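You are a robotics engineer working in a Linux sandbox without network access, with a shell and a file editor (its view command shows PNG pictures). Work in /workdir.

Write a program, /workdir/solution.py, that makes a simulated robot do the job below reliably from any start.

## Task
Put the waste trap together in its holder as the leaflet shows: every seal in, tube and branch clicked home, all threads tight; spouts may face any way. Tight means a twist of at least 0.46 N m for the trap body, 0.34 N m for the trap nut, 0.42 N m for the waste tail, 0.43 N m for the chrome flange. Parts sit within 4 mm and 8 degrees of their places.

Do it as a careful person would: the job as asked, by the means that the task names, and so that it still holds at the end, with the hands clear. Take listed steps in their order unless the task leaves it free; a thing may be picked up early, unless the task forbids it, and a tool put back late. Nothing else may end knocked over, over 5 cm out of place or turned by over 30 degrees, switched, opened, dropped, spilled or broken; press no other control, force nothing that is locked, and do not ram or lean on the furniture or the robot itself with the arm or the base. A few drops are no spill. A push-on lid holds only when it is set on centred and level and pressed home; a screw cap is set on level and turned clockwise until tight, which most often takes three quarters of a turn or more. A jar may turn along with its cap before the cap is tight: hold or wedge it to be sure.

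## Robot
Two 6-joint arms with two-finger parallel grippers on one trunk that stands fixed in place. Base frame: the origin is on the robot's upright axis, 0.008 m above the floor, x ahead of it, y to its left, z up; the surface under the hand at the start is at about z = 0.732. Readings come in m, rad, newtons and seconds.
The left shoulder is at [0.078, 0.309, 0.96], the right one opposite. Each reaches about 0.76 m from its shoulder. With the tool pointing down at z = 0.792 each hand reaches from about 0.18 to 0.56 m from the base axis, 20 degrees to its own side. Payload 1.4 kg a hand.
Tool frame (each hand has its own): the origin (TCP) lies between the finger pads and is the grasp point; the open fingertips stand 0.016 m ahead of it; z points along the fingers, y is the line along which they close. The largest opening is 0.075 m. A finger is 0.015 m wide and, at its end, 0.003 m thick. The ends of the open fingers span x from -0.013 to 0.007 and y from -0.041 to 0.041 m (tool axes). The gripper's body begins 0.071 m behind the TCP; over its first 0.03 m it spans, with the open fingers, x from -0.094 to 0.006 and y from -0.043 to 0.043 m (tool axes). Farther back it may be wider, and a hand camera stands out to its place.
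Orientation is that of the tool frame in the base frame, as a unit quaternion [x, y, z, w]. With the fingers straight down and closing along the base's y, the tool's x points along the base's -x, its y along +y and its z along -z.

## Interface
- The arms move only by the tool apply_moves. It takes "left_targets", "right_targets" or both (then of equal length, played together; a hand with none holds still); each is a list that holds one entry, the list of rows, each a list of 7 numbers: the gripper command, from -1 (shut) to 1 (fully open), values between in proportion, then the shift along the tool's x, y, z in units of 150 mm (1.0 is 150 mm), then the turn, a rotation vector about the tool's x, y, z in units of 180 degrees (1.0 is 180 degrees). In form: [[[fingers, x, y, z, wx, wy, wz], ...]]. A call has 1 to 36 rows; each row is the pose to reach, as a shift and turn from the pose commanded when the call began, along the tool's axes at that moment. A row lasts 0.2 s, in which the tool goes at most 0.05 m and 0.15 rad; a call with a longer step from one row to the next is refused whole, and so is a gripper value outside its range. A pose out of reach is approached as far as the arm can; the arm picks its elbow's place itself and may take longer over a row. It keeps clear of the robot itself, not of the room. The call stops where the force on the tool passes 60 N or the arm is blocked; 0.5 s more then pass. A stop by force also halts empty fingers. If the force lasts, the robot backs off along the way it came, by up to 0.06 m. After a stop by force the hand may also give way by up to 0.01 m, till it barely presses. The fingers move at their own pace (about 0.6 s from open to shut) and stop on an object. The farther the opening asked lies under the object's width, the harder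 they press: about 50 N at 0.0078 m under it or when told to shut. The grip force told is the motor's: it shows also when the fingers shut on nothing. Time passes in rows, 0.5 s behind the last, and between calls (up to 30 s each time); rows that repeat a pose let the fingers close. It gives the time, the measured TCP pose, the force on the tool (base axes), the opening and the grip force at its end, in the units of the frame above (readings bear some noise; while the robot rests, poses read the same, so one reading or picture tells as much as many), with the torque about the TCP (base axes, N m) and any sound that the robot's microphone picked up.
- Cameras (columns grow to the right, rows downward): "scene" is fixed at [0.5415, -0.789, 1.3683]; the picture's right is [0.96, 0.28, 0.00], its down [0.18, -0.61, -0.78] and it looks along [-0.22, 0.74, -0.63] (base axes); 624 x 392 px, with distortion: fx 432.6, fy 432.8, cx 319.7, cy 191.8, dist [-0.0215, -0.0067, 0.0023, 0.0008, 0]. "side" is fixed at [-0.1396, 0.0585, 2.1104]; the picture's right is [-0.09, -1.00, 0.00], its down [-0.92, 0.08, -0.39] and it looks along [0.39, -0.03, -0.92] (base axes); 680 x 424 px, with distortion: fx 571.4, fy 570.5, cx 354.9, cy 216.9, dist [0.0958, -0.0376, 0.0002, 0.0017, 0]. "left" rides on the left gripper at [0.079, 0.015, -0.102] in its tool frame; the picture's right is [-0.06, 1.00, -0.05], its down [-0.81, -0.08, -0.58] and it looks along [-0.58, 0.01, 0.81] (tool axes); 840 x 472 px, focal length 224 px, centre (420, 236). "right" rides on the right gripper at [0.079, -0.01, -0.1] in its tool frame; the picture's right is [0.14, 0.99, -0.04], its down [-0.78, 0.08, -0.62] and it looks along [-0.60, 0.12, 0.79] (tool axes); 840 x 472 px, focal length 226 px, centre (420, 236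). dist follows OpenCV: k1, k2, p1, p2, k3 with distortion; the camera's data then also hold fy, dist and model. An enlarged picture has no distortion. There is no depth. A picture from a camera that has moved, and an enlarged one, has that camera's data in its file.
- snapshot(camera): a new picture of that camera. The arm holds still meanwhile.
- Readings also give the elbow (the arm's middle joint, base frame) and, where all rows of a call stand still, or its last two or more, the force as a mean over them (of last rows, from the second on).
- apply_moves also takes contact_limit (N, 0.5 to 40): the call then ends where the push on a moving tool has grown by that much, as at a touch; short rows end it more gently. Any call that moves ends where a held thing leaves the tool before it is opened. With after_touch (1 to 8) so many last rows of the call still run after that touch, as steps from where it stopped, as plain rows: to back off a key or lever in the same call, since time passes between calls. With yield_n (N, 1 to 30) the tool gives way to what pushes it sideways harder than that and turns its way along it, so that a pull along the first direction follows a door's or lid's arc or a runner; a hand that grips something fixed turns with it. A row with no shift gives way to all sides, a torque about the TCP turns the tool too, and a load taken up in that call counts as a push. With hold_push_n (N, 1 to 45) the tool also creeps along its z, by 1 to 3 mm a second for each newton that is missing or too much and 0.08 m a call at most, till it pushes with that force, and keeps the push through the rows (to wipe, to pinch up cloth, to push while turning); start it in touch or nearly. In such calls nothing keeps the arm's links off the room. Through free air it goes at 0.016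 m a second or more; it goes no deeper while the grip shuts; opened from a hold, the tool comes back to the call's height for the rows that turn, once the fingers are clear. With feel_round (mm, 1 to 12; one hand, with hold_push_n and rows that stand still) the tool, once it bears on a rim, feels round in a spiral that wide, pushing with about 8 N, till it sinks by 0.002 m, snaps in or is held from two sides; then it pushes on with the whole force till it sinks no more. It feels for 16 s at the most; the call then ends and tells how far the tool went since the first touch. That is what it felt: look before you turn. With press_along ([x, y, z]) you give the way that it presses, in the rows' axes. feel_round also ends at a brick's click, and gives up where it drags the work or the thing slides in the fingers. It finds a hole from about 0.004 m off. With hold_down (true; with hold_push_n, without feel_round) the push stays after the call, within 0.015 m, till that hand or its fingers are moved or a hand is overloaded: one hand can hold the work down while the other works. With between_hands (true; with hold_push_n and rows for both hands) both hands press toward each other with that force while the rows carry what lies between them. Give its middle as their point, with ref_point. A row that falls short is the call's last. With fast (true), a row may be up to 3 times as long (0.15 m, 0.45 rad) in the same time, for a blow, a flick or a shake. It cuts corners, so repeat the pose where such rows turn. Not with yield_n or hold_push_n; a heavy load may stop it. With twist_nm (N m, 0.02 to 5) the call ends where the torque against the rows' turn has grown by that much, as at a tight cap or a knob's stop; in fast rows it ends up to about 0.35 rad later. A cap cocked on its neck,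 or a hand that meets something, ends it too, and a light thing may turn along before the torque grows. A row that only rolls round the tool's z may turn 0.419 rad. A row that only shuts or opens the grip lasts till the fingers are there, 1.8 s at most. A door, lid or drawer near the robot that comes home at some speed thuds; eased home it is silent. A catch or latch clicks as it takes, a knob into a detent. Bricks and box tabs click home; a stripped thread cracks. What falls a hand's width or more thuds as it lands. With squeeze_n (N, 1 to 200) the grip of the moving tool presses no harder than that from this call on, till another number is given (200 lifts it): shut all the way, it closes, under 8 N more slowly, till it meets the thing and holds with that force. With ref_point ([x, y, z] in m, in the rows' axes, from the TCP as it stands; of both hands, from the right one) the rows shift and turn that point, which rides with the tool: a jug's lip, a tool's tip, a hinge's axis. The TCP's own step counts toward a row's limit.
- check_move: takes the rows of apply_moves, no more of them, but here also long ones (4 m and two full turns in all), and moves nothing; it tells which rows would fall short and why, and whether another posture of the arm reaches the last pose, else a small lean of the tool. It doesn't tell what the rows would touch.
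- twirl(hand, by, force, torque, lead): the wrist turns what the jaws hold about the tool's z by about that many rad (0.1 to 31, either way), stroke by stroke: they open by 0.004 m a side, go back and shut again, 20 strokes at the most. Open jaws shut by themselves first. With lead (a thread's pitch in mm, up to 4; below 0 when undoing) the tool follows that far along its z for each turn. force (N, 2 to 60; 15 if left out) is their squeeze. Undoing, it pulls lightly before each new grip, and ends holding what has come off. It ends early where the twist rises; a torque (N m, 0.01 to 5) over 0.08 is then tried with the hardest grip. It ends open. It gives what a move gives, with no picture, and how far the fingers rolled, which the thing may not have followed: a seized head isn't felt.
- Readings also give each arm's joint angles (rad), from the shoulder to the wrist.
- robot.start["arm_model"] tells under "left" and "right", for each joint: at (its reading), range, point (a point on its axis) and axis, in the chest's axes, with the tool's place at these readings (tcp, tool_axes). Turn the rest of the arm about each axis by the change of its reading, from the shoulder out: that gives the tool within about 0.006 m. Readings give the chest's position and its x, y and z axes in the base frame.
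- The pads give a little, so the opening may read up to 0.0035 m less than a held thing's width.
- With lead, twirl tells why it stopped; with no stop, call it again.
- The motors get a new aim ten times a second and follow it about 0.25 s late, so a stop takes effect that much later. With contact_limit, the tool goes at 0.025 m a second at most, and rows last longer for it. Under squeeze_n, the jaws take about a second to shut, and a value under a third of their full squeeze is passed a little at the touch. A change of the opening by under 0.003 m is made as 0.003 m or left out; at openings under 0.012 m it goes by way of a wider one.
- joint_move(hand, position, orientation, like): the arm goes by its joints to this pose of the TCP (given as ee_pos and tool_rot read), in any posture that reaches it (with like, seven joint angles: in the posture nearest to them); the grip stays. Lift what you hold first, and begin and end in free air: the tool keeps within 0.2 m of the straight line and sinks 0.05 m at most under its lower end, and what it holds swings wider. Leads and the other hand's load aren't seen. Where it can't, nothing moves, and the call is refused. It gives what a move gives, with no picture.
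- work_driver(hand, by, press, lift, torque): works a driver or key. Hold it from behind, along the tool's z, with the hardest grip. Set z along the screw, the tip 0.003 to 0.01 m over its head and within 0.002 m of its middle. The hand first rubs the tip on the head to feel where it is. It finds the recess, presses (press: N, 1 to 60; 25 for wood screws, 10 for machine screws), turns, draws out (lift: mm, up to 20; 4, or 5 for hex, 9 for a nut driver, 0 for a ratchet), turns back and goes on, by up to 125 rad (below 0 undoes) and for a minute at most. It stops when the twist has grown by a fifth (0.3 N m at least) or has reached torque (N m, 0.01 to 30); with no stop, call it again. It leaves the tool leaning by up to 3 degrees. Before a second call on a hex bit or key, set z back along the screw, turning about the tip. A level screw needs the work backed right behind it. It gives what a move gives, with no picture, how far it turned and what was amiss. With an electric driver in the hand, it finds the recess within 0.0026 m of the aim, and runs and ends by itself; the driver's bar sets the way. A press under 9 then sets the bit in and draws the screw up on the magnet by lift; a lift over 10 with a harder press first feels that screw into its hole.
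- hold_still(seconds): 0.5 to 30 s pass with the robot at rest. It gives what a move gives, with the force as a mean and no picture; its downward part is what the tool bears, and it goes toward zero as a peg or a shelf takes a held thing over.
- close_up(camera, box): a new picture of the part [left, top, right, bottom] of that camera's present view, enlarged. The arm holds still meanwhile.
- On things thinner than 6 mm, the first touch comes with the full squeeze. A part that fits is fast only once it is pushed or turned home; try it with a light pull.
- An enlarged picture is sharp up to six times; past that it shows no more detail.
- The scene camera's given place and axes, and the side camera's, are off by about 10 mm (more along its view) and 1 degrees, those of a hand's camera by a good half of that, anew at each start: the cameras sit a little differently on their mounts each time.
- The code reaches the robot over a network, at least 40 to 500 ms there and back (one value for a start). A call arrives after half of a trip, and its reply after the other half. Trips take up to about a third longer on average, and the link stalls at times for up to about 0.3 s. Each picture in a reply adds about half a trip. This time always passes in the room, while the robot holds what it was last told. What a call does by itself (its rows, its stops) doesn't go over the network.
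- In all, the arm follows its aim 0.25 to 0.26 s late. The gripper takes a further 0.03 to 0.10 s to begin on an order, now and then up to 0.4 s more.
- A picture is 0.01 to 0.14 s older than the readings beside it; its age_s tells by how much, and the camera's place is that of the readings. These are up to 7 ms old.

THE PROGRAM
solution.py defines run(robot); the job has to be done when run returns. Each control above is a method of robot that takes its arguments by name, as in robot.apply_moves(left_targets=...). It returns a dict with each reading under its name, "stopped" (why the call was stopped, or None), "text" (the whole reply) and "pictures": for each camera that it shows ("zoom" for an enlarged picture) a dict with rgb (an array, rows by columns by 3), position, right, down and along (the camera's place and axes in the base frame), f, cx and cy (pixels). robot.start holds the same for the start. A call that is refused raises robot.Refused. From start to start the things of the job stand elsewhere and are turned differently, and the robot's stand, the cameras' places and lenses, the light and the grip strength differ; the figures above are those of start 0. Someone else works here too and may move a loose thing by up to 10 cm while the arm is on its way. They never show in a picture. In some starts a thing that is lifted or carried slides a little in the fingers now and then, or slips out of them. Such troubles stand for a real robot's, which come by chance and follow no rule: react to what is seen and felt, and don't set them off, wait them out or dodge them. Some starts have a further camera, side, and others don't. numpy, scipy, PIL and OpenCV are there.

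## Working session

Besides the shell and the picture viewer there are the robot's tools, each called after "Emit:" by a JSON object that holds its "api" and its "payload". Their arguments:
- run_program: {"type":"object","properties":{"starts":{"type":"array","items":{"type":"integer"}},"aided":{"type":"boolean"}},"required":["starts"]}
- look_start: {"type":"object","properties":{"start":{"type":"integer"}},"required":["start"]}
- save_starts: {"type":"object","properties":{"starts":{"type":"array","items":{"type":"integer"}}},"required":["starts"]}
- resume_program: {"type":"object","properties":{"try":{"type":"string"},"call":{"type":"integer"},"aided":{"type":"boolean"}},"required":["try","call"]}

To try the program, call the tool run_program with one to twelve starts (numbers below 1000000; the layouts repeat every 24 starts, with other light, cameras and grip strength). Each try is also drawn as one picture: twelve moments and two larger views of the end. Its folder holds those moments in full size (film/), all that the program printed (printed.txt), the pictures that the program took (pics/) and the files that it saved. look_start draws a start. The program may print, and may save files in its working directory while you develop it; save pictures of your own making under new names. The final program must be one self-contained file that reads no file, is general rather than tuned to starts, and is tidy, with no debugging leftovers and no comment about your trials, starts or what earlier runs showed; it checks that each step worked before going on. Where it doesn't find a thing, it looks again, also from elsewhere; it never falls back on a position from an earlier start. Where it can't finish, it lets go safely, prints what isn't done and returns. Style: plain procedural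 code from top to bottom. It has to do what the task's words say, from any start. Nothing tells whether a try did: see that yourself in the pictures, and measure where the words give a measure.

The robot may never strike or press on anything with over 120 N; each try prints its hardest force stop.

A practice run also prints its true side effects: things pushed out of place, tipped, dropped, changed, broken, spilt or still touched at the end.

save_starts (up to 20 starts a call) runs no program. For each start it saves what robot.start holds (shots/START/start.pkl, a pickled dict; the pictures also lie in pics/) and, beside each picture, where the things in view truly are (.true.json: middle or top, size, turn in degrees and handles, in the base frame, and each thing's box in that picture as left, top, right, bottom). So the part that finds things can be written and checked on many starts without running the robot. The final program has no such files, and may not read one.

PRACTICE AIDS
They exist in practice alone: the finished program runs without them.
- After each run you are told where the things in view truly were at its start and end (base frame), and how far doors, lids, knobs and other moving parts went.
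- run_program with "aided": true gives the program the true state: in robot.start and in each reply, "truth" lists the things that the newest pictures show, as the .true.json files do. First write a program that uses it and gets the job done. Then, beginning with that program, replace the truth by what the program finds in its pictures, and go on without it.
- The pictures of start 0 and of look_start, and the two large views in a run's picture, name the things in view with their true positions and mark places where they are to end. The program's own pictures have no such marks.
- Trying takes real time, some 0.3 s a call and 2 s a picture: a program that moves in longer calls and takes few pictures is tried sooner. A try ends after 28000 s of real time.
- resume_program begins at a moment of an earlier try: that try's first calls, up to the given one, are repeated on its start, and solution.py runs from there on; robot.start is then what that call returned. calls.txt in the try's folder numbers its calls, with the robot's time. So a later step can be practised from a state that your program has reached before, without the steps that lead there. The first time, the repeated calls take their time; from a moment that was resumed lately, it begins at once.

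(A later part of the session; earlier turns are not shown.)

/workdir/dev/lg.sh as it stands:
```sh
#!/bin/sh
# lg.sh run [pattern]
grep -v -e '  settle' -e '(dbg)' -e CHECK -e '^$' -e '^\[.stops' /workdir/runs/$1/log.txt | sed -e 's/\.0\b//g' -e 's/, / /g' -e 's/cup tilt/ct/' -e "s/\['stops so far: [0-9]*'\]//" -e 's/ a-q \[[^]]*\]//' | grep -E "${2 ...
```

Emit:
{"api": "run_program", "payload": {"starts": [74,77,80,87,89,91,116,29,68,56,67,75], "aided": true}}

```text
start 74: the program ran to its end; ended at 825 s after 323 calls; force stops 0; side effects: none; picture: runs/043_start74/film.png
truly, at the start (base frame, m): black cup seal middle [0.288, 0.15, 0.752], turned -68.0 degrees; red pipe seal middle [0.373, -0.196, 0.753], turned -84.0 degrees; yellow slip ring middle [0.361, 0.271, 0.752], turned 104.0 degrees; blue washer middle [0.483, -0.259, 0.752], turned 115.0 degrees; overflow collar middle [0.554, 0.019, 0.752], turned 3.0 degrees; orange sink seal middle [0.271, 0.252, 0.753], turned -66.0 degrees; basin stopper middle [0.346, 0.323, 0.756], turned 172.0 degrees; trap body middle [0.444, -0.068, 0.775], turned 38.0 degrees; dip tube middle [0.421, 0.227, 0.758], turned -83.0 degrees; trap nut middle [0.485, -0.149, 0.754], turned 29.0 degrees; hose branch middle [0.483, 0.359, 0.77], turned -131.0 degrees; waste tail middle [0.36, 0.169, 0.763], turned -79.0 degrees; chrome flange middle [0.284, 0.056, 0.756], turned 3.0 degrees; trap cup middle [0.447, 0.058, 0.768], turned -77.0 degrees; green work board middle [0.405, 0.049, 0.745], turned -77.0 degrees; leaflet middle [0.695, 0.073, 0.864], turned -78.0 degrees
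truly, at the end (base frame, m): black cup seal middle [0.288, 0.15, 0.752], turned -68.0 degrees; red pipe seal middle [0.373, -0.196, 0.753], turned -84.0 degrees; yellow slip ring middle [0.361, 0.271, 0.752], turned 104.0 degrees; blue washer middle [0.483, -0.259, 0.752], turned 115.0 degrees; overflow collar middle [0.554, 0.019, 0.752], turned 3.0 degrees; orange sink seal middle [0.271, 0.252, 0.753], turned -66.0 degrees; basin stopper middle [0.346, 0.323, 0.756], turned 172.0 degrees; trap body middle [0.444, -0.068, 0.775], turned 38.0 degrees; dip tube middle [0.421, 0.218, 0.758], turned -85.0 degrees; trap nut middle [0.485, -0.149, 0.754], turned 29.0 degrees; hose branch middle [0.394, 0.386, 0.763], turned -111.0 degrees; waste tail middle [0.36, 0.169, 0.763], turned -79.0 degrees; chrome flange middle [0.284, 0.056, 0.756], turned 3.0 degrees; numbered head middle [0.393, 0.642, 0.841], turned -77.0 degrees; tamper guard middle [0.393, 0.642, 0.839], turned -77.0 degrees; scrap tray middle [0.464, 0.528, 0.742], turned -88.0 degrees

start 77: the program ran to its end; ended at 1183 s after 677 calls; force stops 0; side effects: none; picture: runs/043_start77/film.png
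truly, at the start (base frame, m): black cup seal middle [0.415, 0.199, 0.752], turned -81.0 degrees; red pipe seal middle [0.461, -0.152, 0.753], turned 96.0 degrees; yellow slip ring middle [0.5, 0.311, 0.752], turned 96.0 degrees; blue washer middle [0.573, -0.23, 0.752], turned 94.0 degrees; overflow collar middle [0.678, -0.193, 0.752], turned 26.0 degrees; orange sink seal middle [0.402, 0.298, 0.753], turned 104.0 degrees; basin stopper middle [0.586, 0.441, 0.756], turned -57.0 degrees; trap body middle [0.572, -0.06, 0.775], turned 152.0 degrees; dip tube middle [0.587, 0.313, 0.758], turned -161.0 degrees; trap nut middle [0.43, 0.067, 0.754], turned 21.0 degrees; hose branch middle [0.493, 0.431, 0.77], turned -127.0 degrees; waste tail middle [0.647, 0.245, 0.763], turned -48.0 degrees; chrome flange middle [0.435, -0.22, 0.756], turned 139.0 degrees; green work board middle [0.521, 0.086, 0.745], turned -83.0 degrees; trap cup middle [0.563, 0.091, 0.768], turned -83.0 degrees
truly, at the end (base frame, m): black cup seal middle [0.564, 0.09, 0.78], turned -45.0 degrees; red pipe seal middle [0.563, 0.091, 0.85], turned 146.0 degrees; yellow slip ring middle [0.563, 0.09, 0.854], turned 138.0 degrees; blue washer middle [0.564, 0.089, 0.917], turned -168.0 degrees; overflow collar middle [0.572, 0.094, 0.947], turned 28.0 degrees; orange sink seal middle [0.563, 0.09, 0.96], turned 145.0 degrees; basin stopper middle [0.564, 0.09, 0.975], turned -94.0 degrees; trap body middle [0.573, 0.085, 0.815], turned -29.0 degrees; dip tube middle [0.564, 0.09, 0.856], turned 178.0 degrees; trap nut middle [0.564, 0.09, 0.849], turned -147.0 degrees; hose branch middle [0.552, 0.088, 0.903], turned -170.0 degrees; waste tail middle [0.564, 0.09, 0.94], turned 103.0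 degrees; chrome flange middle [0.564, 0.09, 0.957], turned -33.0 degrees; numbered head middle [0.565, 0.678, 0.841], turned -83.0 degrees; tamper guard middle [0.565, 0.678, 0.839], turned -83.0 degrees

start 80: the program ran to its end; ended at 1019 s after 561 calls; force stops 0; side effects: none; picture: runs/043_start80/film.png
truly, at the start (base frame, m): black cup seal middle [0.33, 0.051, 0.761], turned -116.0 degrees; red pipe seal middle [0.281, -0.3, 0.762], turned 84.0 degrees; yellow slip ring middle [0.438, 0.138, 0.761], turned 66.0 degrees; blue washer middle [0.359, -0.401, 0.761], turned -93.0 degrees; overflow collar middle [0.536, -0.384, 0.761], turned 143.0 degrees; orange sink seal middle [0.342, 0.154, 0.762], turned -75.0 degrees; basin stopper middle [0.5, 0.05, 0.765], turned 13.0 degrees; trap body middle [0.416, -0.261, 0.784], turned 135.0 degrees; dip tube middle [0.525, 0.269, 0.767], turned 99.0 degrees; trap nut middle [0.323, -0.04, 0.763], turned 95.0 degrees; hose branch middle [0.31, -0.132, 0.779], turned 135.0 degrees; waste tail middle [0.434, 0.226, 0.772], turned -84.0 degrees; chrome flange middle [0.227, -0.363, 0.765], turned 175.0 degrees; green work board middle [0.399, -0.083, 0.754], turned -98.0 degrees; trap cup middle [0.441, -0.088, 0.777], turned -98.0 degrees; leaflet middle [0.692, -0.119, 0.873], turned -96.0 degrees
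truly, at the end (base frame, m): black cup seal middle [0.441, -0.088, 0.789], turned -172.0 degrees; red pipe seal middle [0.441, -0.088, 0.859], turned 38.0 degrees; yellow slip ring middle [0.441, -0.088, 0.863], turned 23.0 degrees; blue washer middle [0.441, -0.09, 0.925], turned 6.0 degrees; overflow collar middle [0.433, -0.086, 0.955], turned 165.0 degrees; orange sink seal middle [0.441, -0.088, 0.968], turned -131.0 degrees; basin stopper middle [0.441, -0.088, 0.983], turned 20.0 degrees; trap body middle [0.452, -0.091, 0.824], turned -13.0 degrees; dip tube middle [0.441, -0.088, 0.864], turned 132.0 degrees; trap nut middle [0.441, -0.088, 0.857], turned -114.0 degrees; hose branch middle [0.43, -0.084, 0.911], turned 158.0 degrees; waste tail middle [0.441, -0.088, 0.948], turned 48.0 degrees; chrome flange middle [0.441, -0.088, 0.965], turned -17.0 degrees; tamper guard middle [0.593, 0.479, 0.848], turned -98.0 degrees

start 87: the program ran to its end; ended at 1157 s after 646 calls; force stops 0; side effects: none; picture: runs/043_start87/film.png
truly, at the start (base frame, m): black cup seal middle [0.382, 0.162, 0.753], turned 62.0 degrees; red pipe seal middle [0.357, -0.193, 0.753], turned -78.0 degrees; yellow slip ring middle [0.483, 0.253, 0.753], turned -115.0 degrees; blue washer middle [0.448, -0.293, 0.753], turned -100.0 degrees; overflow collar middle [0.564, -0.247, 0.753], turned 73.0 degrees; orange sink seal middle [0.394, 0.259, 0.754], turned -101.0 degrees; basin stopper middle [0.613, 0.323, 0.757], turned -100.0 degrees; trap body middle [0.46, -0.151, 0.775], turned 29.0 degrees; dip tube middle [0.634, 0.256, 0.759], turned 136.0 degrees; trap nut middle [0.409, -0.08, 0.755], turned 114.0 degrees; hose branch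 middle [0.36, 0.386, 0.771], turned 147.0 degrees; waste tail middle [0.54, 0.338, 0.764], turned -21.0 degrees; chrome flange middle [0.323, -0.019, 0.757], turned -91.0 degrees; green work board middle [0.462, 0.029, 0.745], turned -94.0 degrees; trap cup middle [0.504, 0.026, 0.769], turned -94.0 degrees; numbered head middle [0.617, 0.602, 0.841], turned -94.0 degrees
truly, at the end (base frame, m): black cup seal middle [0.504, 0.026, 0.781], turned 104.0 degrees; red pipe seal middle [0.504, 0.026, 0.851], turned -33.0 degrees; yellow slip ring middle [0.505, 0.026, 0.855], turned -88.0 degrees; blue washer middle [0.505, 0.026, 0.917], turned 5.0 degrees; overflow collar middle [0.51, 0.035, 0.947], turned 56.0 degrees; orange sink seal middle [0.504, 0.026, 0.96], turned -55.0 degrees; basin stopper middle [0.504, 0.026, 0.975], turned -133.0 degrees; trap body middle [0.494, 0.021, 0.815], turned -151.0 degrees; dip tube middle [0.504, 0.026, 0.856], turned 125.0 degrees; trap nut middle [0.504, 0.026, 0.849], turned -60.0 degrees; hose branch middle [0.503, 0.038, 0.903], turned 95.0 degrees; waste tail middle [0.504, 0.026, 0.94], turned 112.0 degrees; chrome flange middle [0.504, 0.026, 0.957], turned 102.0 degrees; numbered head middle [0.617, 0.602, 0.841], turned -94.0 degrees; tamper guard middle [0.617, 0.602, 0.84], turned -94.0 degrees

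start 89: the program ran to its end; ended at 1353 s after 618 calls; force stops 0; side effects: none; picture: runs/043_start89/film.png
truly, at the start (base frame, m): black cup seal middle [0.427, 0.118, 0.757], turned -83.0 degrees; red pipe seal middle [0.547, 0.188, 0.757], turned 79.0 degrees; yellow slip ring middle [0.341, -0.228, 0.757], turned -81.0 degrees; blue washer middle [0.411, -0.337, 0.757], turned 77.0 degrees; overflow collar middle [0.484, -0.344, 0.757], turned 33.0 degrees; orange sink seal middle [0.457, 0.212, 0.758], turned -112.0 degrees; basin stopper middle [0.648, 0.076, 0.761], turned -136.0 degrees; trap body middle [0.448, -0.239, 0.779], turned -77.0 degrees; dip tube middle [0.517, 0.104, 0.763], turned 122.0 degrees; trap nut middle [0.364, -0.136, 0.759], turned 15.0 degrees; hose branch middle [0.386, -0.018, 0.775], turned 112.0 degrees; waste tail middle [0.671, 0.287, 0.768], turned -89.0 degrees; chrome flange middle [0.257, -0.336, 0.761], turned 41.0 degrees; green work board middle [0.481, -0.027, 0.749], turned -104.0 degrees; trap cup middle [0.523, -0.038, 0.773], turned -104.0 degrees
truly, at the end (base frame, m): black cup seal middle [0.523, -0.037, 0.785], turned -142.0 degrees; red pipe seal middle [0.523, -0.037, 0.855], turned 120.0 degrees; yellow slip ring middle [0.522, -0.038, 0.859], turned -129.0 degrees; blue washer middle [0.523, -0.038, 0.921], turned 71.0 degrees; overflow collar middle [0.53, -0.03, 0.951], turned 46.0 degrees; orange sink seal middle [0.522, -0.037, 0.964], turned -154.0 degrees; basin stopper middle [0.522, -0.037, 0.979], turned -153.0 degrees; trap body middle [0.515, -0.029, 0.819], turned 133.0 degrees; dip tube middle [0.523, -0.037, 0.86], turned -53.0 degrees; trap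 nut middle [0.523, -0.037, 0.853], turned -173.0 degrees; hose branch middle [0.523, -0.026, 0.907], turned 88.0 degrees; waste tail middle [0.522, -0.037, 0.944], turned 43.0 degrees; chrome flange middle [0.522, -0.037, 0.961], turned -27.0 degrees

start 91: the program ran to its end; ended at 1519 s after 664 calls; force stops 0; side effects: none; picture: runs/043_start91/film.png
truly, at the start (base frame, m): black cup seal middle [0.447, 0.125, 0.762], turned 68.0 degrees; red pipe seal middle [0.557, 0.204, 0.762], turned 84.0 degrees; yellow slip ring middle [0.363, -0.22, 0.762], turned -89.0 degrees; blue washer middle [0.439, -0.329, 0.762], turned -103.0 degrees; overflow collar middle [0.543, -0.318, 0.762], turned -128.0 degrees; orange sink seal middle [0.463, 0.224, 0.763], turned -83.0 degrees; basin stopper middle [0.698, 0.159, 0.766], turned -123.0 degrees; trap body middle [0.505, -0.174, 0.784], turned -63.0 degrees; dip tube middle [0.449, 0.036, 0.768], turned -146.0 degrees; trap nut middle [0.362, -0.044, 0.764], turned -93.0 degrees; hose branch middle [0.676, 0.284, 0.78], turned -23.0 degrees; waste tail middle [0.567, 0.141, 0.773], turned -76.0 degrees; chrome flange middle [0.308, -0.303, 0.766], turned 22.0 degrees; green work board middle [0.502, -0.015, 0.754], turned -103.0 degrees; trap cup middle [0.543, -0.024, 0.778], turned -103.0 degrees
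truly, at the end (base frame, m): black cup seal middle [0.543, -0.024, 0.79], turned 31.0 degrees; red pipe seal middle [0.543, -0.025, 0.86], turned -20.0 degrees; yellow slip ring middle [0.543, -0.025, 0.864], turned -121.0 degrees; blue washer middle [0.543, -0.024, 0.926], turned 2.0 degrees; overflow collar middle [0.537, -0.031, 0.956], turned -138.0 degrees; orange sink seal middle [0.543, -0.024, 0.969], turned -113.0 degrees; basin stopper middle [0.543, -0.024, 0.985], turned -161.0 degrees; trap body middle [0.534, -0.019, 0.824], turned 150.0 degrees; dip tube middle [0.543, -0.024, 0.865], turned -89.0 degrees; trap nut middle [0.543, -0.024, 0.858], turned 78.0 degrees; hose branch middle [0.551, -0.033, 0.912], turned -51.0 degrees; waste tail middle [0.543, -0.024, 0.949], turned 72.0 degrees; chrome flange middle [0.543, -0.024, 0.966], turned -86.0 degrees

start 116: the program ran to its end; ended at 1690 s after 816 calls; force stops 0; side effects: none; picture: runs/043_start116/film.png
truly, at the start (base frame, m): black cup seal middle [0.374, 0.252, 0.764], turned -78.0 degrees; red pipe seal middle [0.447, 0.367, 0.764], turned 130.0 degrees; yellow slip ring middle [0.446, -0.097, 0.764], turned -80.0 degrees; blue washer middle [0.359, 0.351, 0.764], turned -67.0 degrees; overflow collar middle [0.731, -0.073, 0.758], turned -149.0 degrees; orange sink seal middle [0.556, -0.161, 0.766], turned -80.0 degrees; basin stopper middle [0.27, 0.48, 0.767], turned -142.0 degrees; trap body middle [0.462, 0.026, 0.786], turned -44.0 degrees; dip tube middle [0.55, 0.084, 0.77], turned 103.0 degrees; trap nut middle [0.389, 0.014, 0.766], turned 10.0 degrees; hose branch middle [0.526, 0.493, 0.782], turned -145.0 degrees; waste tail middle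 [0.399, -0.156, 0.775], turned -48.0 degrees; chrome flange middle [0.471, 0.271, 0.768], turned 33.0 degrees; green work board middle [0.485, 0.148, 0.756], turned -78.0 degrees; trap cup middle [0.526, 0.156, 0.78], turned -78.0 degrees
truly, at the end (base frame, m): black cup seal middle [0.527, 0.156, 0.792], turned -35.0 degrees; red pipe seal middle [0.526, 0.156, 0.861], turned 168.0 degrees; yellow slip ring middle [0.527, 0.156, 0.866], turned -32.0 degrees; blue washer middle [0.527, 0.156, 0.928], turned -31.0 degrees; overflow collar middle [0.516, 0.157, 0.958], turned 178.0 degrees; orange sink seal middle [0.526, 0.156, 0.971], turned -62.0 degrees; basin stopper middle [0.527, 0.156, 0.986], turned 122.0 degrees; trap body middle [0.517, 0.162, 0.826], turned 147.0 degrees; dip tube middle [0.527, 0.156, 0.867], turned -149.0 degrees; trap nut middle [0.527, 0.156, 0.86], turned -153.0 degrees; hose branch middle [0.517, 0.163, 0.914], turned 146.0 degrees; waste tail middle [0.526, 0.156, 0.951], turned 11.0 degrees; chrome flange middle [0.526, 0.156, 0.968], turned -164.0 degrees; numbered head middle [0.483, 0.741, 0.852], turned -78.0 degrees; tamper guard middle [0.483, 0.741, 0.851], turned -78.0 degrees

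start 29: the program ran to its end; ended at 1185 s after 666 calls; force stops 0; side effects: none; picture: runs/043_start29/film.png
truly, at the start (base frame, m): black cup seal middle [0.416, 0.197, 0.752], turned -81.0 degrees; red pipe seal middle [0.462, -0.152, 0.753], turned 96.0 degrees; yellow slip ring middle [0.5, 0.311, 0.752], turned 96.0 degrees; blue washer middle [0.573, -0.23, 0.752], turned 94.0 degrees; overflow collar middle [0.678, -0.193, 0.752], turned 26.0 degrees; orange sink seal middle [0.402, 0.298, 0.753], turned 104.0 degrees; basin stopper middle [0.586, 0.441, 0.756], turned -57.0 degrees; trap body middle [0.572, -0.06, 0.775], turned 152.0 degrees; dip tube middle [0.587, 0.313, 0.758], turned -164.0 degrees; trap nut middle [0.43, 0.067, 0.754], turned 21.0 degrees; hose branch middle [0.493, 0.431, 0.77], turned -127.0 degrees; waste tail middle [0.647, 0.245, 0.763], turned -48.0 degrees; chrome flange middle [0.435, -0.22, 0.756], turned 139.0 degrees; green work board middle [0.521, 0.086, 0.745], turned -83.0 degrees; trap cup middle [0.563, 0.091, 0.768], turned -83.0 degrees
truly, at the end (base frame, m): black cup seal middle [0.563, 0.09, 0.78], turned -55.0 degrees; yellow slip ring middle [0.564, 0.09, 0.855], turned -29.0 degrees; blue washer middle [0.562, 0.09, 0.917], turned -170.0 degrees; overflow collar middle [0.573, 0.089, 0.947], turned -8.0 degrees; orange sink seal middle [0.563, 0.091, 0.96], turned 150.0 degrees; basin stopper middle [0.563, 0.091, 0.974], turned -89.0 degrees; trap body middle [0.573, 0.085, 0.815], turned -30.0 degrees; dip tube middle [0.563, 0.09, 0.856], turned 4.0 degrees; trap nut middle [0.563, 0.09, 0.849], turned -148.0 degrees; hose branch middle [0.552, 0.089, 0.903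], turned -171.0 degrees; waste tail middle [0.563, 0.09, 0.94], turned 110.0 degrees; chrome flange middle [0.563, 0.09, 0.957], turned -16.0 degrees; numbered head middle [0.565, 0.678, 0.841], turned -83.0 degrees; tamper guard middle [0.565, 0.678, 0.839], turned -83.0 degrees

start 68: the program ran to its end; ended at 1419 s after 719 calls; force stops 1, the hardest at 60 N; side effects: none; picture: runs/043_start68/film.png
truly, at the start (base frame, m): black cup seal middle [0.376, 0.255, 0.764], turned 87.0 degrees; red pipe seal middle [0.447, 0.368, 0.764], turned 130.0 degrees; yellow slip ring middle [0.446, -0.097, 0.764], turned -80.0 degrees; blue washer middle [0.359, 0.351, 0.764], turned -67.0 degrees; overflow collar middle [0.731, -0.074, 0.758], turned -149.0 degrees; orange sink seal middle [0.555, -0.164, 0.765], turned -82.0 degrees; basin stopper middle [0.27, 0.48, 0.767], turned -142.0 degrees; trap body middle [0.462, 0.026, 0.786], turned -44.0 degrees; dip tube middle [0.551, 0.079, 0.77], turned -77.0 degrees; trap nut middle [0.389, 0.014, 0.766], turned 10.0 degrees; hose branch middle [0.526, 0.493, 0.782], turned -145.0 degrees; waste tail middle [0.399, -0.156, 0.775], turned -48.0 degrees; chrome flange middle [0.471, 0.271, 0.768], turned 33.0 degrees; numbered head middle [0.483, 0.741, 0.852], turned -78.0 degrees; tamper guard middle [0.483, 0.741, 0.851], turned -78.0 degrees; green work board middle [0.485, 0.148, 0.756], turned -78.0 degrees
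truly, at the end (base frame, m): black cup seal middle [0.526, 0.156, 0.792], turned 127.0 degrees; red pipe seal middle [0.526, 0.156, 0.861], turned 70.0 degrees; yellow slip ring middle [0.526, 0.156, 0.866], turned -87.0 degrees; blue washer middle [0.527, 0.156, 0.928], turned -27.0 degrees; overflow collar middle [0.517, 0.156, 0.958], turned 175.0 degrees; orange sink seal middle [0.526, 0.156, 0.971], turned -68.0 degrees; basin stopper middle [0.527, 0.156, 0.986], turned 130.0 degrees; trap body middle [0.517, 0.162, 0.826], turned 146.0 degrees; dip tube middle [0.526, 0.156, 0.867], turned -103.0 degrees; trap nut middle [0.526, 0.156, 0.86], turned -148.0 degrees; hose branch middle [0.515, 0.157, 0.914], turned 175.0 degrees; waste tail middle [0.526, 0.156, 0.951], turned 153.0 degrees; chrome flange middle [0.526, 0.156, 0.968], turned -173.0 degrees; numbered head middle [0.483, 0.741, 0.852], turned -78.0 degrees; tamper guard middle [0.483, 0.741, 0.851], turned -78.0 degrees

start 56: the program ran to its end; ended at 1320 s after 605 calls; force stops 0; side effects: none; picture: runs/043_start56/film.png
truly, at the start (base frame, m): black cup seal middle [0.33, 0.051, 0.761], turned -116.0 degrees; red pipe seal middle [0.281, -0.3, 0.762], turned 84.0 degrees; yellow slip ring middle [0.437, 0.141, 0.761], turned 65.0 degrees; blue washer middle [0.359, -0.401, 0.761], turned -93.0 degrees; overflow collar middle [0.536, -0.384, 0.761], turned 143.0 degrees; orange sink seal middle [0.341, 0.152, 0.762], turned -76.0 degrees; basin stopper middle [0.5, 0.05, 0.765], turned 13.0 degrees; trap body middle [0.416, -0.261, 0.784], turned 135.0 degrees; dip tube middle [0.525, 0.269, 0.767], turned 99.0 degrees; trap nut middle [0.323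, -0.04, 0.763], turned 95.0 degrees; hose branch middle [0.31, -0.132, 0.779], turned 135.0 degrees; waste tail middle [0.434, 0.226, 0.772], turned -84.0 degrees; chrome flange middle [0.227, -0.363, 0.765], turned 175.0 degrees; trap cup middle [0.441, -0.088, 0.777], turned -98.0 degrees; green work board middle [0.399, -0.083, 0.754], turned -98.0 degrees; numbered head middle [0.593, 0.479, 0.85], turned -98.0 degrees
truly, at the end (base frame, m): black cup seal middle [0.441, -0.088, 0.789], turned -172.0 degrees; red pipe seal middle [0.441, -0.088, 0.859], turned 29.0 degrees; yellow slip ring middle [0.442, -0.089, 0.863], turned 5.0 degrees; blue washer middle [0.441, -0.088, 0.925], turned 7.0 degrees; overflow collar middle [0.432, -0.087, 0.955], turned 171.0 degrees; orange sink seal middle [0.441, -0.088, 0.968], turned -126.0 degrees; basin stopper middle [0.441, -0.088, 0.984], turned 15.0 degrees; trap body middle [0.452, -0.091, 0.824], turned -12.0 degrees; dip tube middle [0.441, -0.088, 0.864], turned 125.0 degrees; trap nut middle [0.441, -0.088, 0.857], turned -118.0 degrees; hose branch middle [0.432, -0.081, 0.911], turned 142.0 degrees; waste tail middle [0.441, -0.088, 0.948], turned 51.0 degrees; chrome flange middle [0.441, -0.088, 0.965], turned 35.0 degrees; numbered head middle [0.593, 0.479, 0.85], turned -98.0 degrees; tamper guard middle [0.593, 0.479, 0.848], turned -98.0 degrees

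start 67: the program ran to its end; ended at 1210 s after 644 calls; force stops 0; side effects: none; picture: runs/043_start67/film.png
truly, at the start (base frame, m): black cup seal middle [0.447, 0.125, 0.762], turned 68.0 degrees; red pipe seal middle [0.557, 0.204, 0.762], turned 84.0 degrees; yellow slip ring middle [0.363, -0.219, 0.762], turned -89.0 degrees; blue washer middle [0.439, -0.329, 0.762], turned -103.0 degrees; overflow collar middle [0.543, -0.318, 0.762], turned -128.0 degrees; orange sink seal middle [0.463, 0.224, 0.763], turned -83.0 degrees; basin stopper middle [0.698, 0.159, 0.766], turned -123.0 degrees; trap body middle [0.505, -0.174, 0.784], turned -63.0 degrees; dip tube middle [0.449, 0.036, 0.768], turned -126.0 degrees; trap nut middle [0.362, -0.044, 0.764], turned -93.0 degrees; hose branch middle [0.676, 0.284, 0.78], turned -23.0 degrees; waste tail middle [0.567, 0.141, 0.773], turned -76.0 degrees; chrome flange middle [0.308, -0.303, 0.766], turned 22.0 degrees; green work board middle [0.502, -0.015, 0.754], turned -103.0 degrees; trap cup middle [0.543, -0.024, 0.778], turned -103.0 degrees
truly, at the end (base frame, m): black cup seal middle [0.543, -0.025, 0.79], turned 21.0 degrees; red pipe seal middle [0.543, -0.025, 0.86], turned -13.0 degrees; yellow slip ring middle [0.544, -0.025, 0.864], turned -161.0 degrees; blue washer middle [0.544, -0.025, 0.926], turned 0.0 degrees; overflow collar middle [0.538, -0.032, 0.956], turned -127.0 degrees; orange sink seal middle [0.543, -0.025, 0.969], turned -121.0 degrees; basin stopper middle [0.543, -0.024, 0.985], turned -160.0 degrees; trap body middle [0.534, -0.018, 0.824], turned 145.0 degrees; dip tube middle [0.543, -0.025, 0.865], turned -80.0 degrees; trap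 nut middle [0.543, -0.025, 0.858], turned 78.0 degrees; hose branch middle [0.548, -0.035, 0.912], turned -63.0 degrees; waste tail middle [0.543, -0.025, 0.949], turned 71.0 degrees; chrome flange middle [0.543, -0.025, 0.966], turned -91.0 degrees

start 75: the program ran to its end; ended at 1451 s after 794 calls; force stops 0; side effects: none; picture: runs/043_start75/film.png
truly, at the start (base frame, m): black cup seal middle [0.462, 0.212, 0.77], turned -91.0 degrees; red pipe seal middle [0.414, -0.141, 0.77], turned 76.0 degrees; yellow slip ring middle [0.574, 0.294, 0.77], turned 53.0 degrees; blue washer middle [0.48, 0.309, 0.77], turned -126.0 degrees; overflow collar middle [0.611, -0.23, 0.77], turned -174.0 degrees; orange sink seal middle [0.493, -0.243, 0.771], turned -115.0 degrees; basin stopper middle [0.507, 0.401, 0.774], turned 60.0 degrees; trap body middle [0.502, -0.088, 0.792], turned -98.0 degrees; dip tube middle [0.673, 0.227, 0.776], turned -122.0 degrees; trap nut middle [0.354, -0.252, 0.772], turned 63.0 degrees; hose branch middle [0.648, 0.365, 0.788], turned 107.0 degrees; waste tail middle [0.638, 0.161, 0.781], turned 11.0 degrees; chrome flange middle [0.449, 0.038, 0.774], turned -177.0 degrees; green work board middle [0.533, 0.075, 0.762], turned -99.0 degrees; trap cup middle [0.575, 0.068, 0.786], turned -99.0 degrees
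truly, at the end (base frame, m): black cup seal middle [0.576, 0.068, 0.798], turned -51.0 degrees; yellow slip ring middle [0.576, 0.067, 0.872], turned -47.0 degrees; blue washer middle [0.576, 0.067, 0.934], turned 155.0 degrees; overflow collar middle [0.567, 0.072, 0.964], turned 149.0 degrees; orange sink seal middle [0.576, 0.068, 0.977], turned -163.0 degrees; basin stopper middle [0.576, 0.068, 0.992], turned 24.0 degrees; trap body middle [0.574, 0.079, 0.832], turned 97.0 degrees; dip tube middle [0.576, 0.068, 0.873], turned 91.0 degrees; trap nut middle [0.576, 0.068, 0.866], turned -84.0 degrees; hose branch middle [0.573, 0.079, 0.92], turned 105.0 degrees; waste tail middle [0.576, 0.068, 0.957], turned -154.0 degrees; chrome flange middle [0.576, 0.068, 0.974], turned 10.0 degrees
```

```bash
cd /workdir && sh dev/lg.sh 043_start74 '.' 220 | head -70
```

```text
SURVEY {'trap nut': (12 1.25) 'blue washer': (13 1.12) 'hose branch': (20 1.03) 'trap cup': (11 0.97) 'trap body': (12 0.91) 'chrome flange': (8 0.71) 'black cup seal': (70 0.28) 'red pipe seal': (10 0.64) 'overflow coll
BEGIN 04:16:25
#63 PICK black cup seal left lean 15 1 t 149
#66 ERR Mishap: the black cup seal is not where it was.
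  guesses [([355 175 747] [0 0 1] 0.18) ([355 175 743] [0 0 1] 0.15) ([470 54 739] [0 0 1] 0.11) ([356 178 733] [0 0 1] 0.11)]
  guesses [([356 175 751] [0 0 1] 0.19) ([356 173 743] [0 0 1] 0.17) ([359 173 733] [0 0 1] 0.14) ([284 155 747] [0 0 1] 0.09)]
  guesses [([351 174 739] [0 0 1] 0.17) ([353 175 751] [0 0 1] 0.17) ([490 79 774] [1 0.1 0] 0.11) ([348 174 729] [0 0 1] 0.09)]
  guesses [([405 227 747] [0 0 1] 0.06) ([363 229 751] [0 0 1] 0.06) ([392 243 770] [0.4 -0.9 0] 0.06) ([373 221 739] [0 0 1] 0.06)]
  guesses [([554 267 768] [0.4 0.9 0] 0.12) ([362 215 766] [-0.8 0.6 0] 0.1) ([414 225 747] [0 0 1] 0.07) ([414 260 768] [0.1 -1 0] 0.06)]
  guesses [([433 -65 739] [0 0 1] 0.17) ([433 -63 751] [0 0 1] 0.16) ([486 -138 739] [0 0 1] 0.15) ([435 -65 733] [0 0 1] 0.15)]
  guesses [([541 33 751] [0 0 1] 0.26) ([541 36 733] [0 0 1] 0.22) ([546 39 743] [0 0 1] 0.2) ([401 -44 768] [0.1 1 0] 0.15)]
  guesses [([491 -134 733] [0 0 1] 0.1) ([492 -134 751] [0 0 1] 0.1) ([489 -134 739] [0 0 1] 0.09) ([491 -250 741] [0 0 1] 0.08)]
  guesses [([437 -69 739] [0 0 1] 0.13) ([455 -144 766] [0.8 0.6 0] 0.11) ([488 -247 747] [0 0 1] 0.08) ([483 -247 741] [0 0 1] 0.07)]
#121 ERR Mishap: the black cup seal is nowhere to be seen.
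  guesses [([489 -134 739] [0 0 1] 0.14) ([491 -134 733] [0 0 1] 0.13) ([443 -107 772] [-0.8 0.6 0] 0.11) ([491 -134 751] [0 0 1] 0.1)]
  guesses [([458 -141 768] [-0.8 -0.6 0] 0.11) ([437 -70 743] [0 0 1] 0.11) ([434 -64 751] [0 0 1] 0.1) ([486 -118 747] [0 0 1] 0.08)]
  guesses [([435 -63 739] [0 0 1] 0.15) ([435 -65 731] [0 0 1] 0.15) ([487 -135 739] [0 0 1] 0.15) ([433 -62 751] [0 0 1] 0.13)]
  guesses [([541 33 751] [0 0 1] 0.24) ([543 38 743] [0 0 1] 0.21) ([543 36 731] [0 0 1] 0.19) ([484 -142 743] [0 0 1] 0.15)]
  guesses [([356 172 741] [0 0 1] 0.25) ([356 175 751] [0 0 1] 0.24) ([353 166 733] [0 0 1] 0.12) ([284 155 747] [0 0 1] 0.08)]
#152 PICK black cup seal left lean 15 -1 t 401
#154 ERR Mishap: the black cup seal is not where it was.
  guesses [([354 175 749] [0 0 1] 0.17) ([471 50 751] [0 0 1] 0.16) ([517 56 774] [-0.6 -0.8 0] 0.16) ([476 49 743] [0 0 1] 0.12)]
  guesses [([356 175 751] [0 0 1] 0.23) ([353 166 733] [0 0 1] 0.11) ([353 167 741] [0 0 1] 0.11) ([284 155 747] [0 0 1] 0.1)]
#166 PICK black cup seal left lean 15 -1 t 435
#168 ERR Mishap: the black cup seal is not where it was.
  guesses [([356 176 751] [0 0 1] 0.12) ([356 176 739] [0 0 1] 0.11) ([471 49 743] [0 0 1] 0.11) ([360 176 733] [0 0 1] 0.11)]
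  guesses [([356 175 751] [0 0 1] 0.15) ([353 169 741] [0 0 1] 0.13) ([351 166 733] [0 0 1] 0.1) ([284 155 747] [0 0 1] 0.09)]
  guesses [([351 172 741] [0 0 1] 0.13) ([353 172 747] [0 0 1] 0.12) ([497 71 774] [-1 -0.1 0] 0.08) ([464 367 743] [0 0 1] 0.08)]
  guesses [([384 227 772] [0.6 0.8 0] 0.16) ([156 240 768] [0.6 -0.8 0] 0.06) ([402 209 741] [0 0 1] 0.05) ([400 266 751] [0 0 1] 0.04)]
  guesses [([360 211 766] [0.8 -0.6 0] 0.09) ([555 278 766] [-0.4 0.9 0] 0.07) ([414 247 768] [-0.2 1 0] 0.06) ([482 372 751] [0 0 1] 0.05)]
  guesses [([430 -65 751] [0 0 1] 0.18) ([433 -65 739] [0 0 1] 0.18) ([435 -63 733] [0 0 1] 0.17) ([487 -138 739] [0 0 1] 0.14)]
  guesses [([541 33 751] [0 0 1] 0.24) ([543 38 743] [0 0 1] 0.21) ([543 38 729] [0 0 1] 0.2) ([484 -138 751] [0 0 1] 0.14)]
  guesses [([491 -133 751] [0 0 1] 0.1) ([498 -133 729] [0 0 1] 0.1) ([489 -250 747] [0 0 1] 0.08) ([494 -133 743] [0 0 1] 0.08)]
  guesses [([437 -70 743] [0 0 1] 0.16) ([460 -132 770] [0.7 0.7 0] 0.1) ([432 -60 749] [0 0 1] 0.1) ([533 -51 772] [-0.7 -0.7 0] 0.09)]
#223 ERR Mishap: the black cup seal is nowhere to be seen.
  guesses [([489 -134 739] [0 0 1] 0.11) ([491 -134 733] [0 0 1] 0.11) ([491 -134 751] [0 0 1] 0.1) ([491 -250 741] [0 0 1] 0.08)]
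  guesses [([437 -70 739] [0 0 1] 0.11) ([432 -63 751] [0 0 1] 0.11) ([455 -144 766] [0.8 0.6 0] 0.09) ([486 -118 747] [0 0 1] 0.07)]
  guesses [([433 -63 739] [0 0 1] 0.18) ([435 -63 733] [0 0 1] 0.17) ([433 -63 749] [0 0 1] 0.16) ([486 -138 739] [0 0 1] 0.14)]
  guesses [([541 32 751] [0 0 1] 0.28) ([543 38 743] [0 0 1] 0.22) ([543 38 729] [0 0 1] 0.21) ([483 -142 741] [0 0 1] 0.17)]
  guesses [([356 175 751] [0 0 1] 0.15) ([353 169 743] [0 0 1] 0.13) ([353 166 733] [0 0 1] 0.11) ([284 155 747] [0 0 1] 0.09)]
  guesses [([353 175 751] [0 0 1] 0.12) ([462 93 749] [0 0 1] 0.1) ([348 174 729] [0 0 1] 0.1) ([341 160 733] [0 0 1] 0.1)]
  guesses [([386 229 772] [0.6 0.8 0] 0.14) ([366 423 772] [-1 0.3 0] 0.11) ([387 407 749] [0 0 1] 0.1) ([391 409 743] [0 0 1] 0.08)]
  guesses [([407 246 770] [-0.4 0.9 0] 0.09) ([345 208 774] [0.9 -0.3 0] 0.08) ([392 402 749] [0 0 1] 0.07) ([392 410 739] [0 0 1] 0.06)]
#272 ERR Mishap: the black cup seal is nowhere to be seen.
  guesses [([489 -134 739] [0 0 1] 0.15) ([491 -134 733] [0 0 1] 0.13) ([491 -134 751] [0 0 1] 0.11) ([441 -108 774] [-0.8 0.6 0] 0.1)]
  guesses [([442 -100 770] [-0.9 -0.3 0] 0.14) ([435 -64 739] [0 0 1] 0.12) ([435 -61 733] [0 0 1] 0.1) ([432 -64 749] [0 0 1] 0.1)]
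  guesses [([435 -63 733] [0 0 1] 0.15) ([433 -63 739] [0 0 1] 0.15) ([433 -62 751] [0 0 1] 0.14) ([486 -138 739] [0 0 1] 0.13)]
  guesses [([541 33 751] [0 0 1] 0.24) ([543 38 743] [0 0 1] 0.22) ([543 36 731] [0 0 1] 0.2) ([384 -7 749] [0 0 1] 0.14)]
  guesses [([359 175 733] [0 0 1] 0.17) ([357 178 739] [0 0 1] 0.17) ([278 44 751] [0 0 1] 0.16) ([297 47 751] [0 0 1] 0.15)]
  guesses [([348 172 743] [0 0 1] 0.16) ([462 93 749] [0 0 1] 0.11) ([351 172 751] [0 0 1] 0.1) ([348 174 729] [0 0 1] 0.09)]
  guesses [([387 409 749] [0 0 1] 0.14) ([388 409 743] [0 0 1] 0.12) ([372 404 768] [-1 -0.3 0] 0.11) ([265 257 751] [0 0 1] 0.09)]
  guesses [([361 217 766] [0.8 -0.6 0] 0.08) ([555 282 766] [0.4 -0.9 0] 0.07) ([415 250 766] [0 -1 0] 0.05) ([381 408 751] [0 0 1] 0.05)]
#322 ERR Mishap: the black cup seal is nowhere to be seen.
RESULT black cup seal T [-159 92 -44] t0 ct0 seat 16 t 819 04:25:56
#322 ERR Stopped: the black cup seal could not be fitted. Not done: black cup seal trap body dip tube red pipe seal yellow slip ring trap nut hose branch blue washer waste tail overflow collar orange sink seal chrome fla
SPOUTS {}
FINAL {}
```

```bash
cd /workdir && for s in 77 80 87 89 91 116 29 68 56 67 75; do echo "== $s"; sh dev/lg.sh 043_start$s 'ERR|CRASH|leant|SPOUTS|lacking|TEXT' 170 | grep -v -e 'heard: snap' | sed -e 's/SURVEY.*lacking/lacking/' | head -14; done
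```

```text
== 77
SURVEY {'yellow slip ring': (1 1.47) 'trap nut': (0 1.41) 'chrome flange': (3 1.11) 'red pipe seal': (3 1.06) 'blue washer': (3 1.06) 'hose branch': (13 1.03) 'waste tail
#138 TEXT stopped in row 19 (left hand): the torque grew by the amount asked; the commanded pose is now the measured one
#294 ERR Mishap: the yellow slip ring would not start on the dip tube.
#391 TEXT stopped in row 4 (left hand): the torque grew by the amount asked; the commanded pose is now the measured one
#506 TEXT stopped in row 16 (left hand): the torque grew by the amount asked; the commanded pose is now the measured one
#636 TEXT stopped in row 19 (left hand): the torque grew by the amount asked; the commanded pose is now the measured one
#676 ERR The trap is put together.
SPOUTS {'black cup seal': 45 'trap body': -7 'dip tube': -178 'red pipe seal': -146 'yellow slip ring': -138 'trap nut': 147 'hose branch': 0 'blue washer': 168 'waste ta
== 80
SURVEY {'yellow slip ring': (15 1.45) 'trap nut': (10 1.2) 'orange sink seal': (14 1.19) 'blue washer': (10 1.09) 'trap body': (21 0.97) 'chrome flange': (7 0.93) 'trap c
#121 TEXT stopped in row 25 (right hand): the torque grew by the amount asked; the commanded pose is now the measured one
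#271 TEXT stopped in row 20 (right hand): the torque grew by the amount asked; the commanded pose is now the measured one
#372 TEXT stopped in row 17 (left hand): the torque grew by the amount asked; the commanded pose is now the measured one
#521 TEXT stopped in row 34 (right hand): the torque grew by the amount asked; the commanded pose is now the measured one
#560 ERR The trap is put together.
SPOUTS {'black cup seal': 172 'trap body': 0 'dip tube': -132 'red pipe seal': -38 'yellow slip ring': -23 'trap nut': 114 'hose branch': -1 'blue washer': -6 'waste tail
== 87
SURVEY {'trap nut': (11 1.35) 'chrome flange': (8 1.25) 'waste tail': (15 1.14) 'yellow slip ring': (14 0.97) 'hose branch': (4 0.96) 'trap cup': (11 0.96) 'trap body': (
#146 TEXT stopped in row 19 (right hand): the torque grew by the amount asked; the commanded pose is now the measured one
#229 ERR Mishap: the grasp missed the red pipe seal.
#358 TEXT stopped in row 20 (left hand): the torque grew by the amount asked; the commanded pose is now the measured one
#468 TEXT stopped in row 22 (left hand): the torque grew by the amount asked; the commanded pose is now the measured one
#485 TEXT stopped in row 4 (right hand): the held thing left the tool; the commanded pose is now the measured one
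#486 ERR Mishap: the overflow collar slipped out of the fingers.
#521 ERR Mishap: the grasp missed the orange sink seal.
#609 TEXT stopped in row 5 (left hand): the torque grew by the amount asked; the commanded pose is now the measured one
#645 ERR The trap is put together.
SPOUTS {'black cup seal': -104 'trap body': 4 'dip tube': -125 'red pipe seal': 33 'yellow slip ring': 88 'trap nut': 60 'hose branch': 1 'blue washer': -5 'waste tail': 
== 89
SURVEY {'trap nut': (10 1.36) 'blue washer': (15 1.19) 'chrome flange': (12 1.1) 'yellow slip ring': (11 1.07) 'hose branch': (18 1.07) 'overflow collar': (24 0.99) 'trap
#147 TEXT stopped in row 19 (right hand): the torque grew by the amount asked; the commanded pose is now the measured one
#352 TEXT stopped in row 34 (right hand): the torque grew by the amount asked; the commanded pose is now the measured one
#468 TEXT stopped in row 19 (left hand): the torque grew by the amount asked; the commanded pose is now the measured one
#574 TEXT stopped in row 24 (right hand): the torque grew by the amount asked; the commanded pose is now the measured one
#614 TEXT stopped in row 16 (left hand): the arm was blocked; the commanded pose is now the measured one
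#617 ERR The trap is put together.
SPOUTS {'black cup seal': 142 'trap body': -6 'dip tube': 53 'red pipe seal': -120 'yellow slip ring': 129 'trap nut': 173 'hose branch': -1 'blue washer': -71 'waste tai
== 91
SURVEY {'trap nut': (21 1.3) 'waste tail': (19 1.2) 'chrome flange': (25 1.18) 'red pipe seal': (18 1.03) 'hose branch': (12 1) 'trap cup': (19 0.99) 'orange sink seal': 
#187 TEXT stopped in row 14 (right hand): the torque grew by the amount asked; the commanded pose is now the measured one
#374 TEXT stopped in row 11 (right hand): the torque grew by the amount asked; the commanded pose is now the measured one
#505 TEXT stopped in row 19 (left hand): the torque grew by the amount asked; the commanded pose is now the measured one
#516 ERR Mishap: the overflow collar is not where it was.
#615 TEXT stopped in row 14 (right hand): the torque grew by the amount asked; the commanded pose is now the measured one
#660 TEXT stopped in row 15 (left hand): the arm was blocked; the commanded pose is now the measured one
#663 ERR The trap is put together.
SPOUTS {'black cup seal': -31 'trap body': -5 'dip tube': 89 'red pipe seal': 20 'yellow slip ring': 121 'trap nut': -78 'hose branch': 6 'blue washer': -2 'waste tail': 
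== 116
SURVEY {'trap nut': (18 1.38) 'chrome flange': (15 1.37) 'red pipe seal': (12 1.15) 'blue washer': (10 1.1) 'trap cup': (17 0.93) 'hose branch': (17 0.92) 'yellow slip ri
#177 TEXT stopped in row 25 (left hand): the torque grew by the amount asked; the commanded pose is now the measured one
#198 ERR Mishap: the grasp missed the dip tube.
#208 TEXT stopped in row 13 (right hand): the held thing left the tool; the commanded pose is now the measured one
#209 ERR Mishap: the dip tube slipped out of the fingers.
#364 TEXT stopped in row 22 (left hand): the torque grew by the amount asked; the commanded pose is now the measured one
#384 TEXT heard: thud
#384 TEXT stopped in row 6 (left hand): the held thing left the tool; the commanded pose is now the measured one
#385 ERR Mishap: the hose branch slipped out of the fingers.
#464 TEXT heard: thud
#464 TEXT stopped in row 7 (left hand): the held thing left the tool; the commanded pose is now the measured one
#465 ERR Mishap: the waste tail slipped out of the fingers.
#535 TEXT stopped in row 19 (left hand): the torque grew by the amount asked; the commanded pose is now the measured one
#714 ERR Mishap: the orange sink seal does not sit in its place.
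== 29
SURVEY {'yellow slip ring': (2 1.46) 'chrome flange': (5 1.33) 'trap nut': (1 1.26) 'orange sink seal': (2 1.21) 'trap cup': (3 1.02) 'blue washer': (5 0.98) 'waste tail'
#133 TEXT stopped in row 20 (left hand): the torque grew by the amount asked; the commanded pose is now the measured one
#163 TEXT stopped in row 1 (left hand): the held thing left the tool; the commanded pose is now the measured one
#164 ERR Mishap: the dip tube slipped out of the fingers.
#367 TEXT stopped in row 5 (left hand): the torque grew by the amount asked; the commanded pose is now the measured one
#427 TEXT heard: thud
#427 TEXT stopped in row 6 (left hand): the held thing left the tool; the commanded pose is now the measured one
#428 ERR Mishap: the waste tail slipped out of the fingers.
#491 TEXT stopped in row 15 (left hand): the torque grew by the amount asked; the commanded pose is now the measured one
#629 TEXT stopped in row 18 (left hand): the torque grew by the amount asked; the commanded pose is now the measured one
#665 ERR The trap is put together.
SPOUTS {'black cup seal': 55 'trap body': -22 'dip tube': -4 'red pipe seal': -135 'yellow slip ring': 29 'trap nut': 148 'hose branch': -4 'blue washer': 170 'waste tail
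== 68
SURVEY {'trap nut': (16 1.26) 'chrome flange': (12 1.26) 'blue washer': (9 1.13) 'waste tail': (19 1.03) 'red pipe seal': (12 1.02) 'hose branch': (13 0.89) 'trap cup': (
#133 TEXT stopped in row 26 (left hand): the torque grew by the amount asked; the commanded pose is now the measured one
#235 TEXT stopped in row 4 (left hand): the held thing left the tool; the commanded pose is now the measured one
#236 ERR Mishap: the red pipe seal slipped out of the fingers.
#253 TEXT stopped in row 1 (left hand): the force on the tool passed its limit at 60 N (the readings are from after the stop); the commanded pose is now the measured one
#372 TEXT stopped in row 24 (left hand): the torque grew by the amount asked; the commanded pose is now the measured one
#462 TEXT stopped in row 19 (left hand): the torque grew by the amount asked; the commanded pose is now the measured one
#524 ERR Mishap: the overflow collar is not where it was.
#586 ERR Mishap: the overflow collar cannot be gripped as planned.
#624 ERR Mishap: the orange sink seal cannot be gripped as planned.
#686 TEXT stopped in row 7 (left hand): the torque grew by the amount asked; the commanded pose is now the measured one
#718 ERR The trap is put together.
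SPOUTS {'black cup seal': -127 'trap body': -15 'dip tube': 103 'red pipe seal': -70 'yellow slip ring': 87 'trap nut': 148 'hose branch': 1 'blue washer': 27 'waste tail
== 56
SURVEY {'trap nut': (6 1.45) 'yellow slip ring': (10 1.28) 'blue washer': (7 1.25) 'waste tail': (11 1.11) 'trap body': (18 0.99) 'hose branch': (17 0.98) 'orange sink se
#115 TEXT stopped in row 26 (right hand): the torque grew by the amount asked; the commanded pose is now the measured one
#277 TEXT stopped in row 22 (right hand): the torque grew by the amount asked; the commanded pose is now the measured one
#381 TEXT stopped in row 17 (left hand): the torque grew by the amount asked; the commanded pose is now the measured one
#569 TEXT stopped in row 34 (right hand): the torque grew by the amount asked; the commanded pose is now the measured one
#604 ERR The trap is put together.
SPOUTS {'black cup seal': 172 'trap body': 5 'dip tube': -125 'red pipe seal': -29 'yellow slip ring': -5 'trap nut': 118 'hose branch': -1 'blue washer': -7 'waste tail'
== 67
SURVEY {'red pipe seal': (18 1.23) 'trap nut': (20 1.15) 'blue washer': (23 1.14) 'orange sink seal': (17 1.13) 'yellow slip ring': (22 1.04) 'chrome flange': (23 1.01) '
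#145 TEXT stopped in row 15 (right hand): the torque grew by the amount asked; the commanded pose is now the measured one
#360 TEXT stopped in row 15 (right hand): the torque grew by the amount asked; the commanded pose is now the measured one
#375 ERR Mishap: the hose branch is not where it was.
#484 TEXT stopped in row 18 (left hand): the torque grew by the amount asked; the commanded pose is now the measured one
#594 TEXT stopped in row 15 (right hand): the torque grew by the amount asked; the commanded pose is now the measured one
#640 TEXT stopped in row 15 (left hand): the arm was blocked; the commanded pose is now the measured one
#643 ERR The trap is put together.
SPOUTS {'black cup seal': -21 'trap body': -9 'dip tube': 80 'red pipe seal': 13 'yellow slip ring': 161 'trap nut': -78 'hose branch': -2 'blue washer': 0 'waste tail': 
== 75
SURVEY {'trap nut': (11 1.52) 'waste tail': (11 1.29) 'chrome flange': (9 1.22) 'blue washer': (7 1.05) 'yellow slip ring': (10 1.03) 'hose branch': (22 0.96) 'trap cup':
#139 TEXT stopped in row 19 (left hand): the torque grew by the amount asked; the commanded pose is now the measured one
#455 TEXT stopped in row 29 (left hand): the torque grew by the amount asked; the commanded pose is now the measured one
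#469 ERR Mishap: the hose branch is not where it was.
#577 TEXT stopped in row 16 (left hand): the torque grew by the amount asked; the commanded pose is now the measured one
#754 TEXT stopped in row 4 (left hand): the torque grew by the amount asked; the commanded pose is now the measured one
#790 TEXT stopped in row 17 (left hand): the arm was blocked; the commanded pose is now the measured one
#793 ERR The trap is put together.
SPOUTS {'black cup seal': 51 'trap body': -17 'dip tube': -91 'red pipe seal': -137 'yellow slip ring': 47 'trap nut': 84 'hose branch': -3 'blue washer': -155 'waste tai
```

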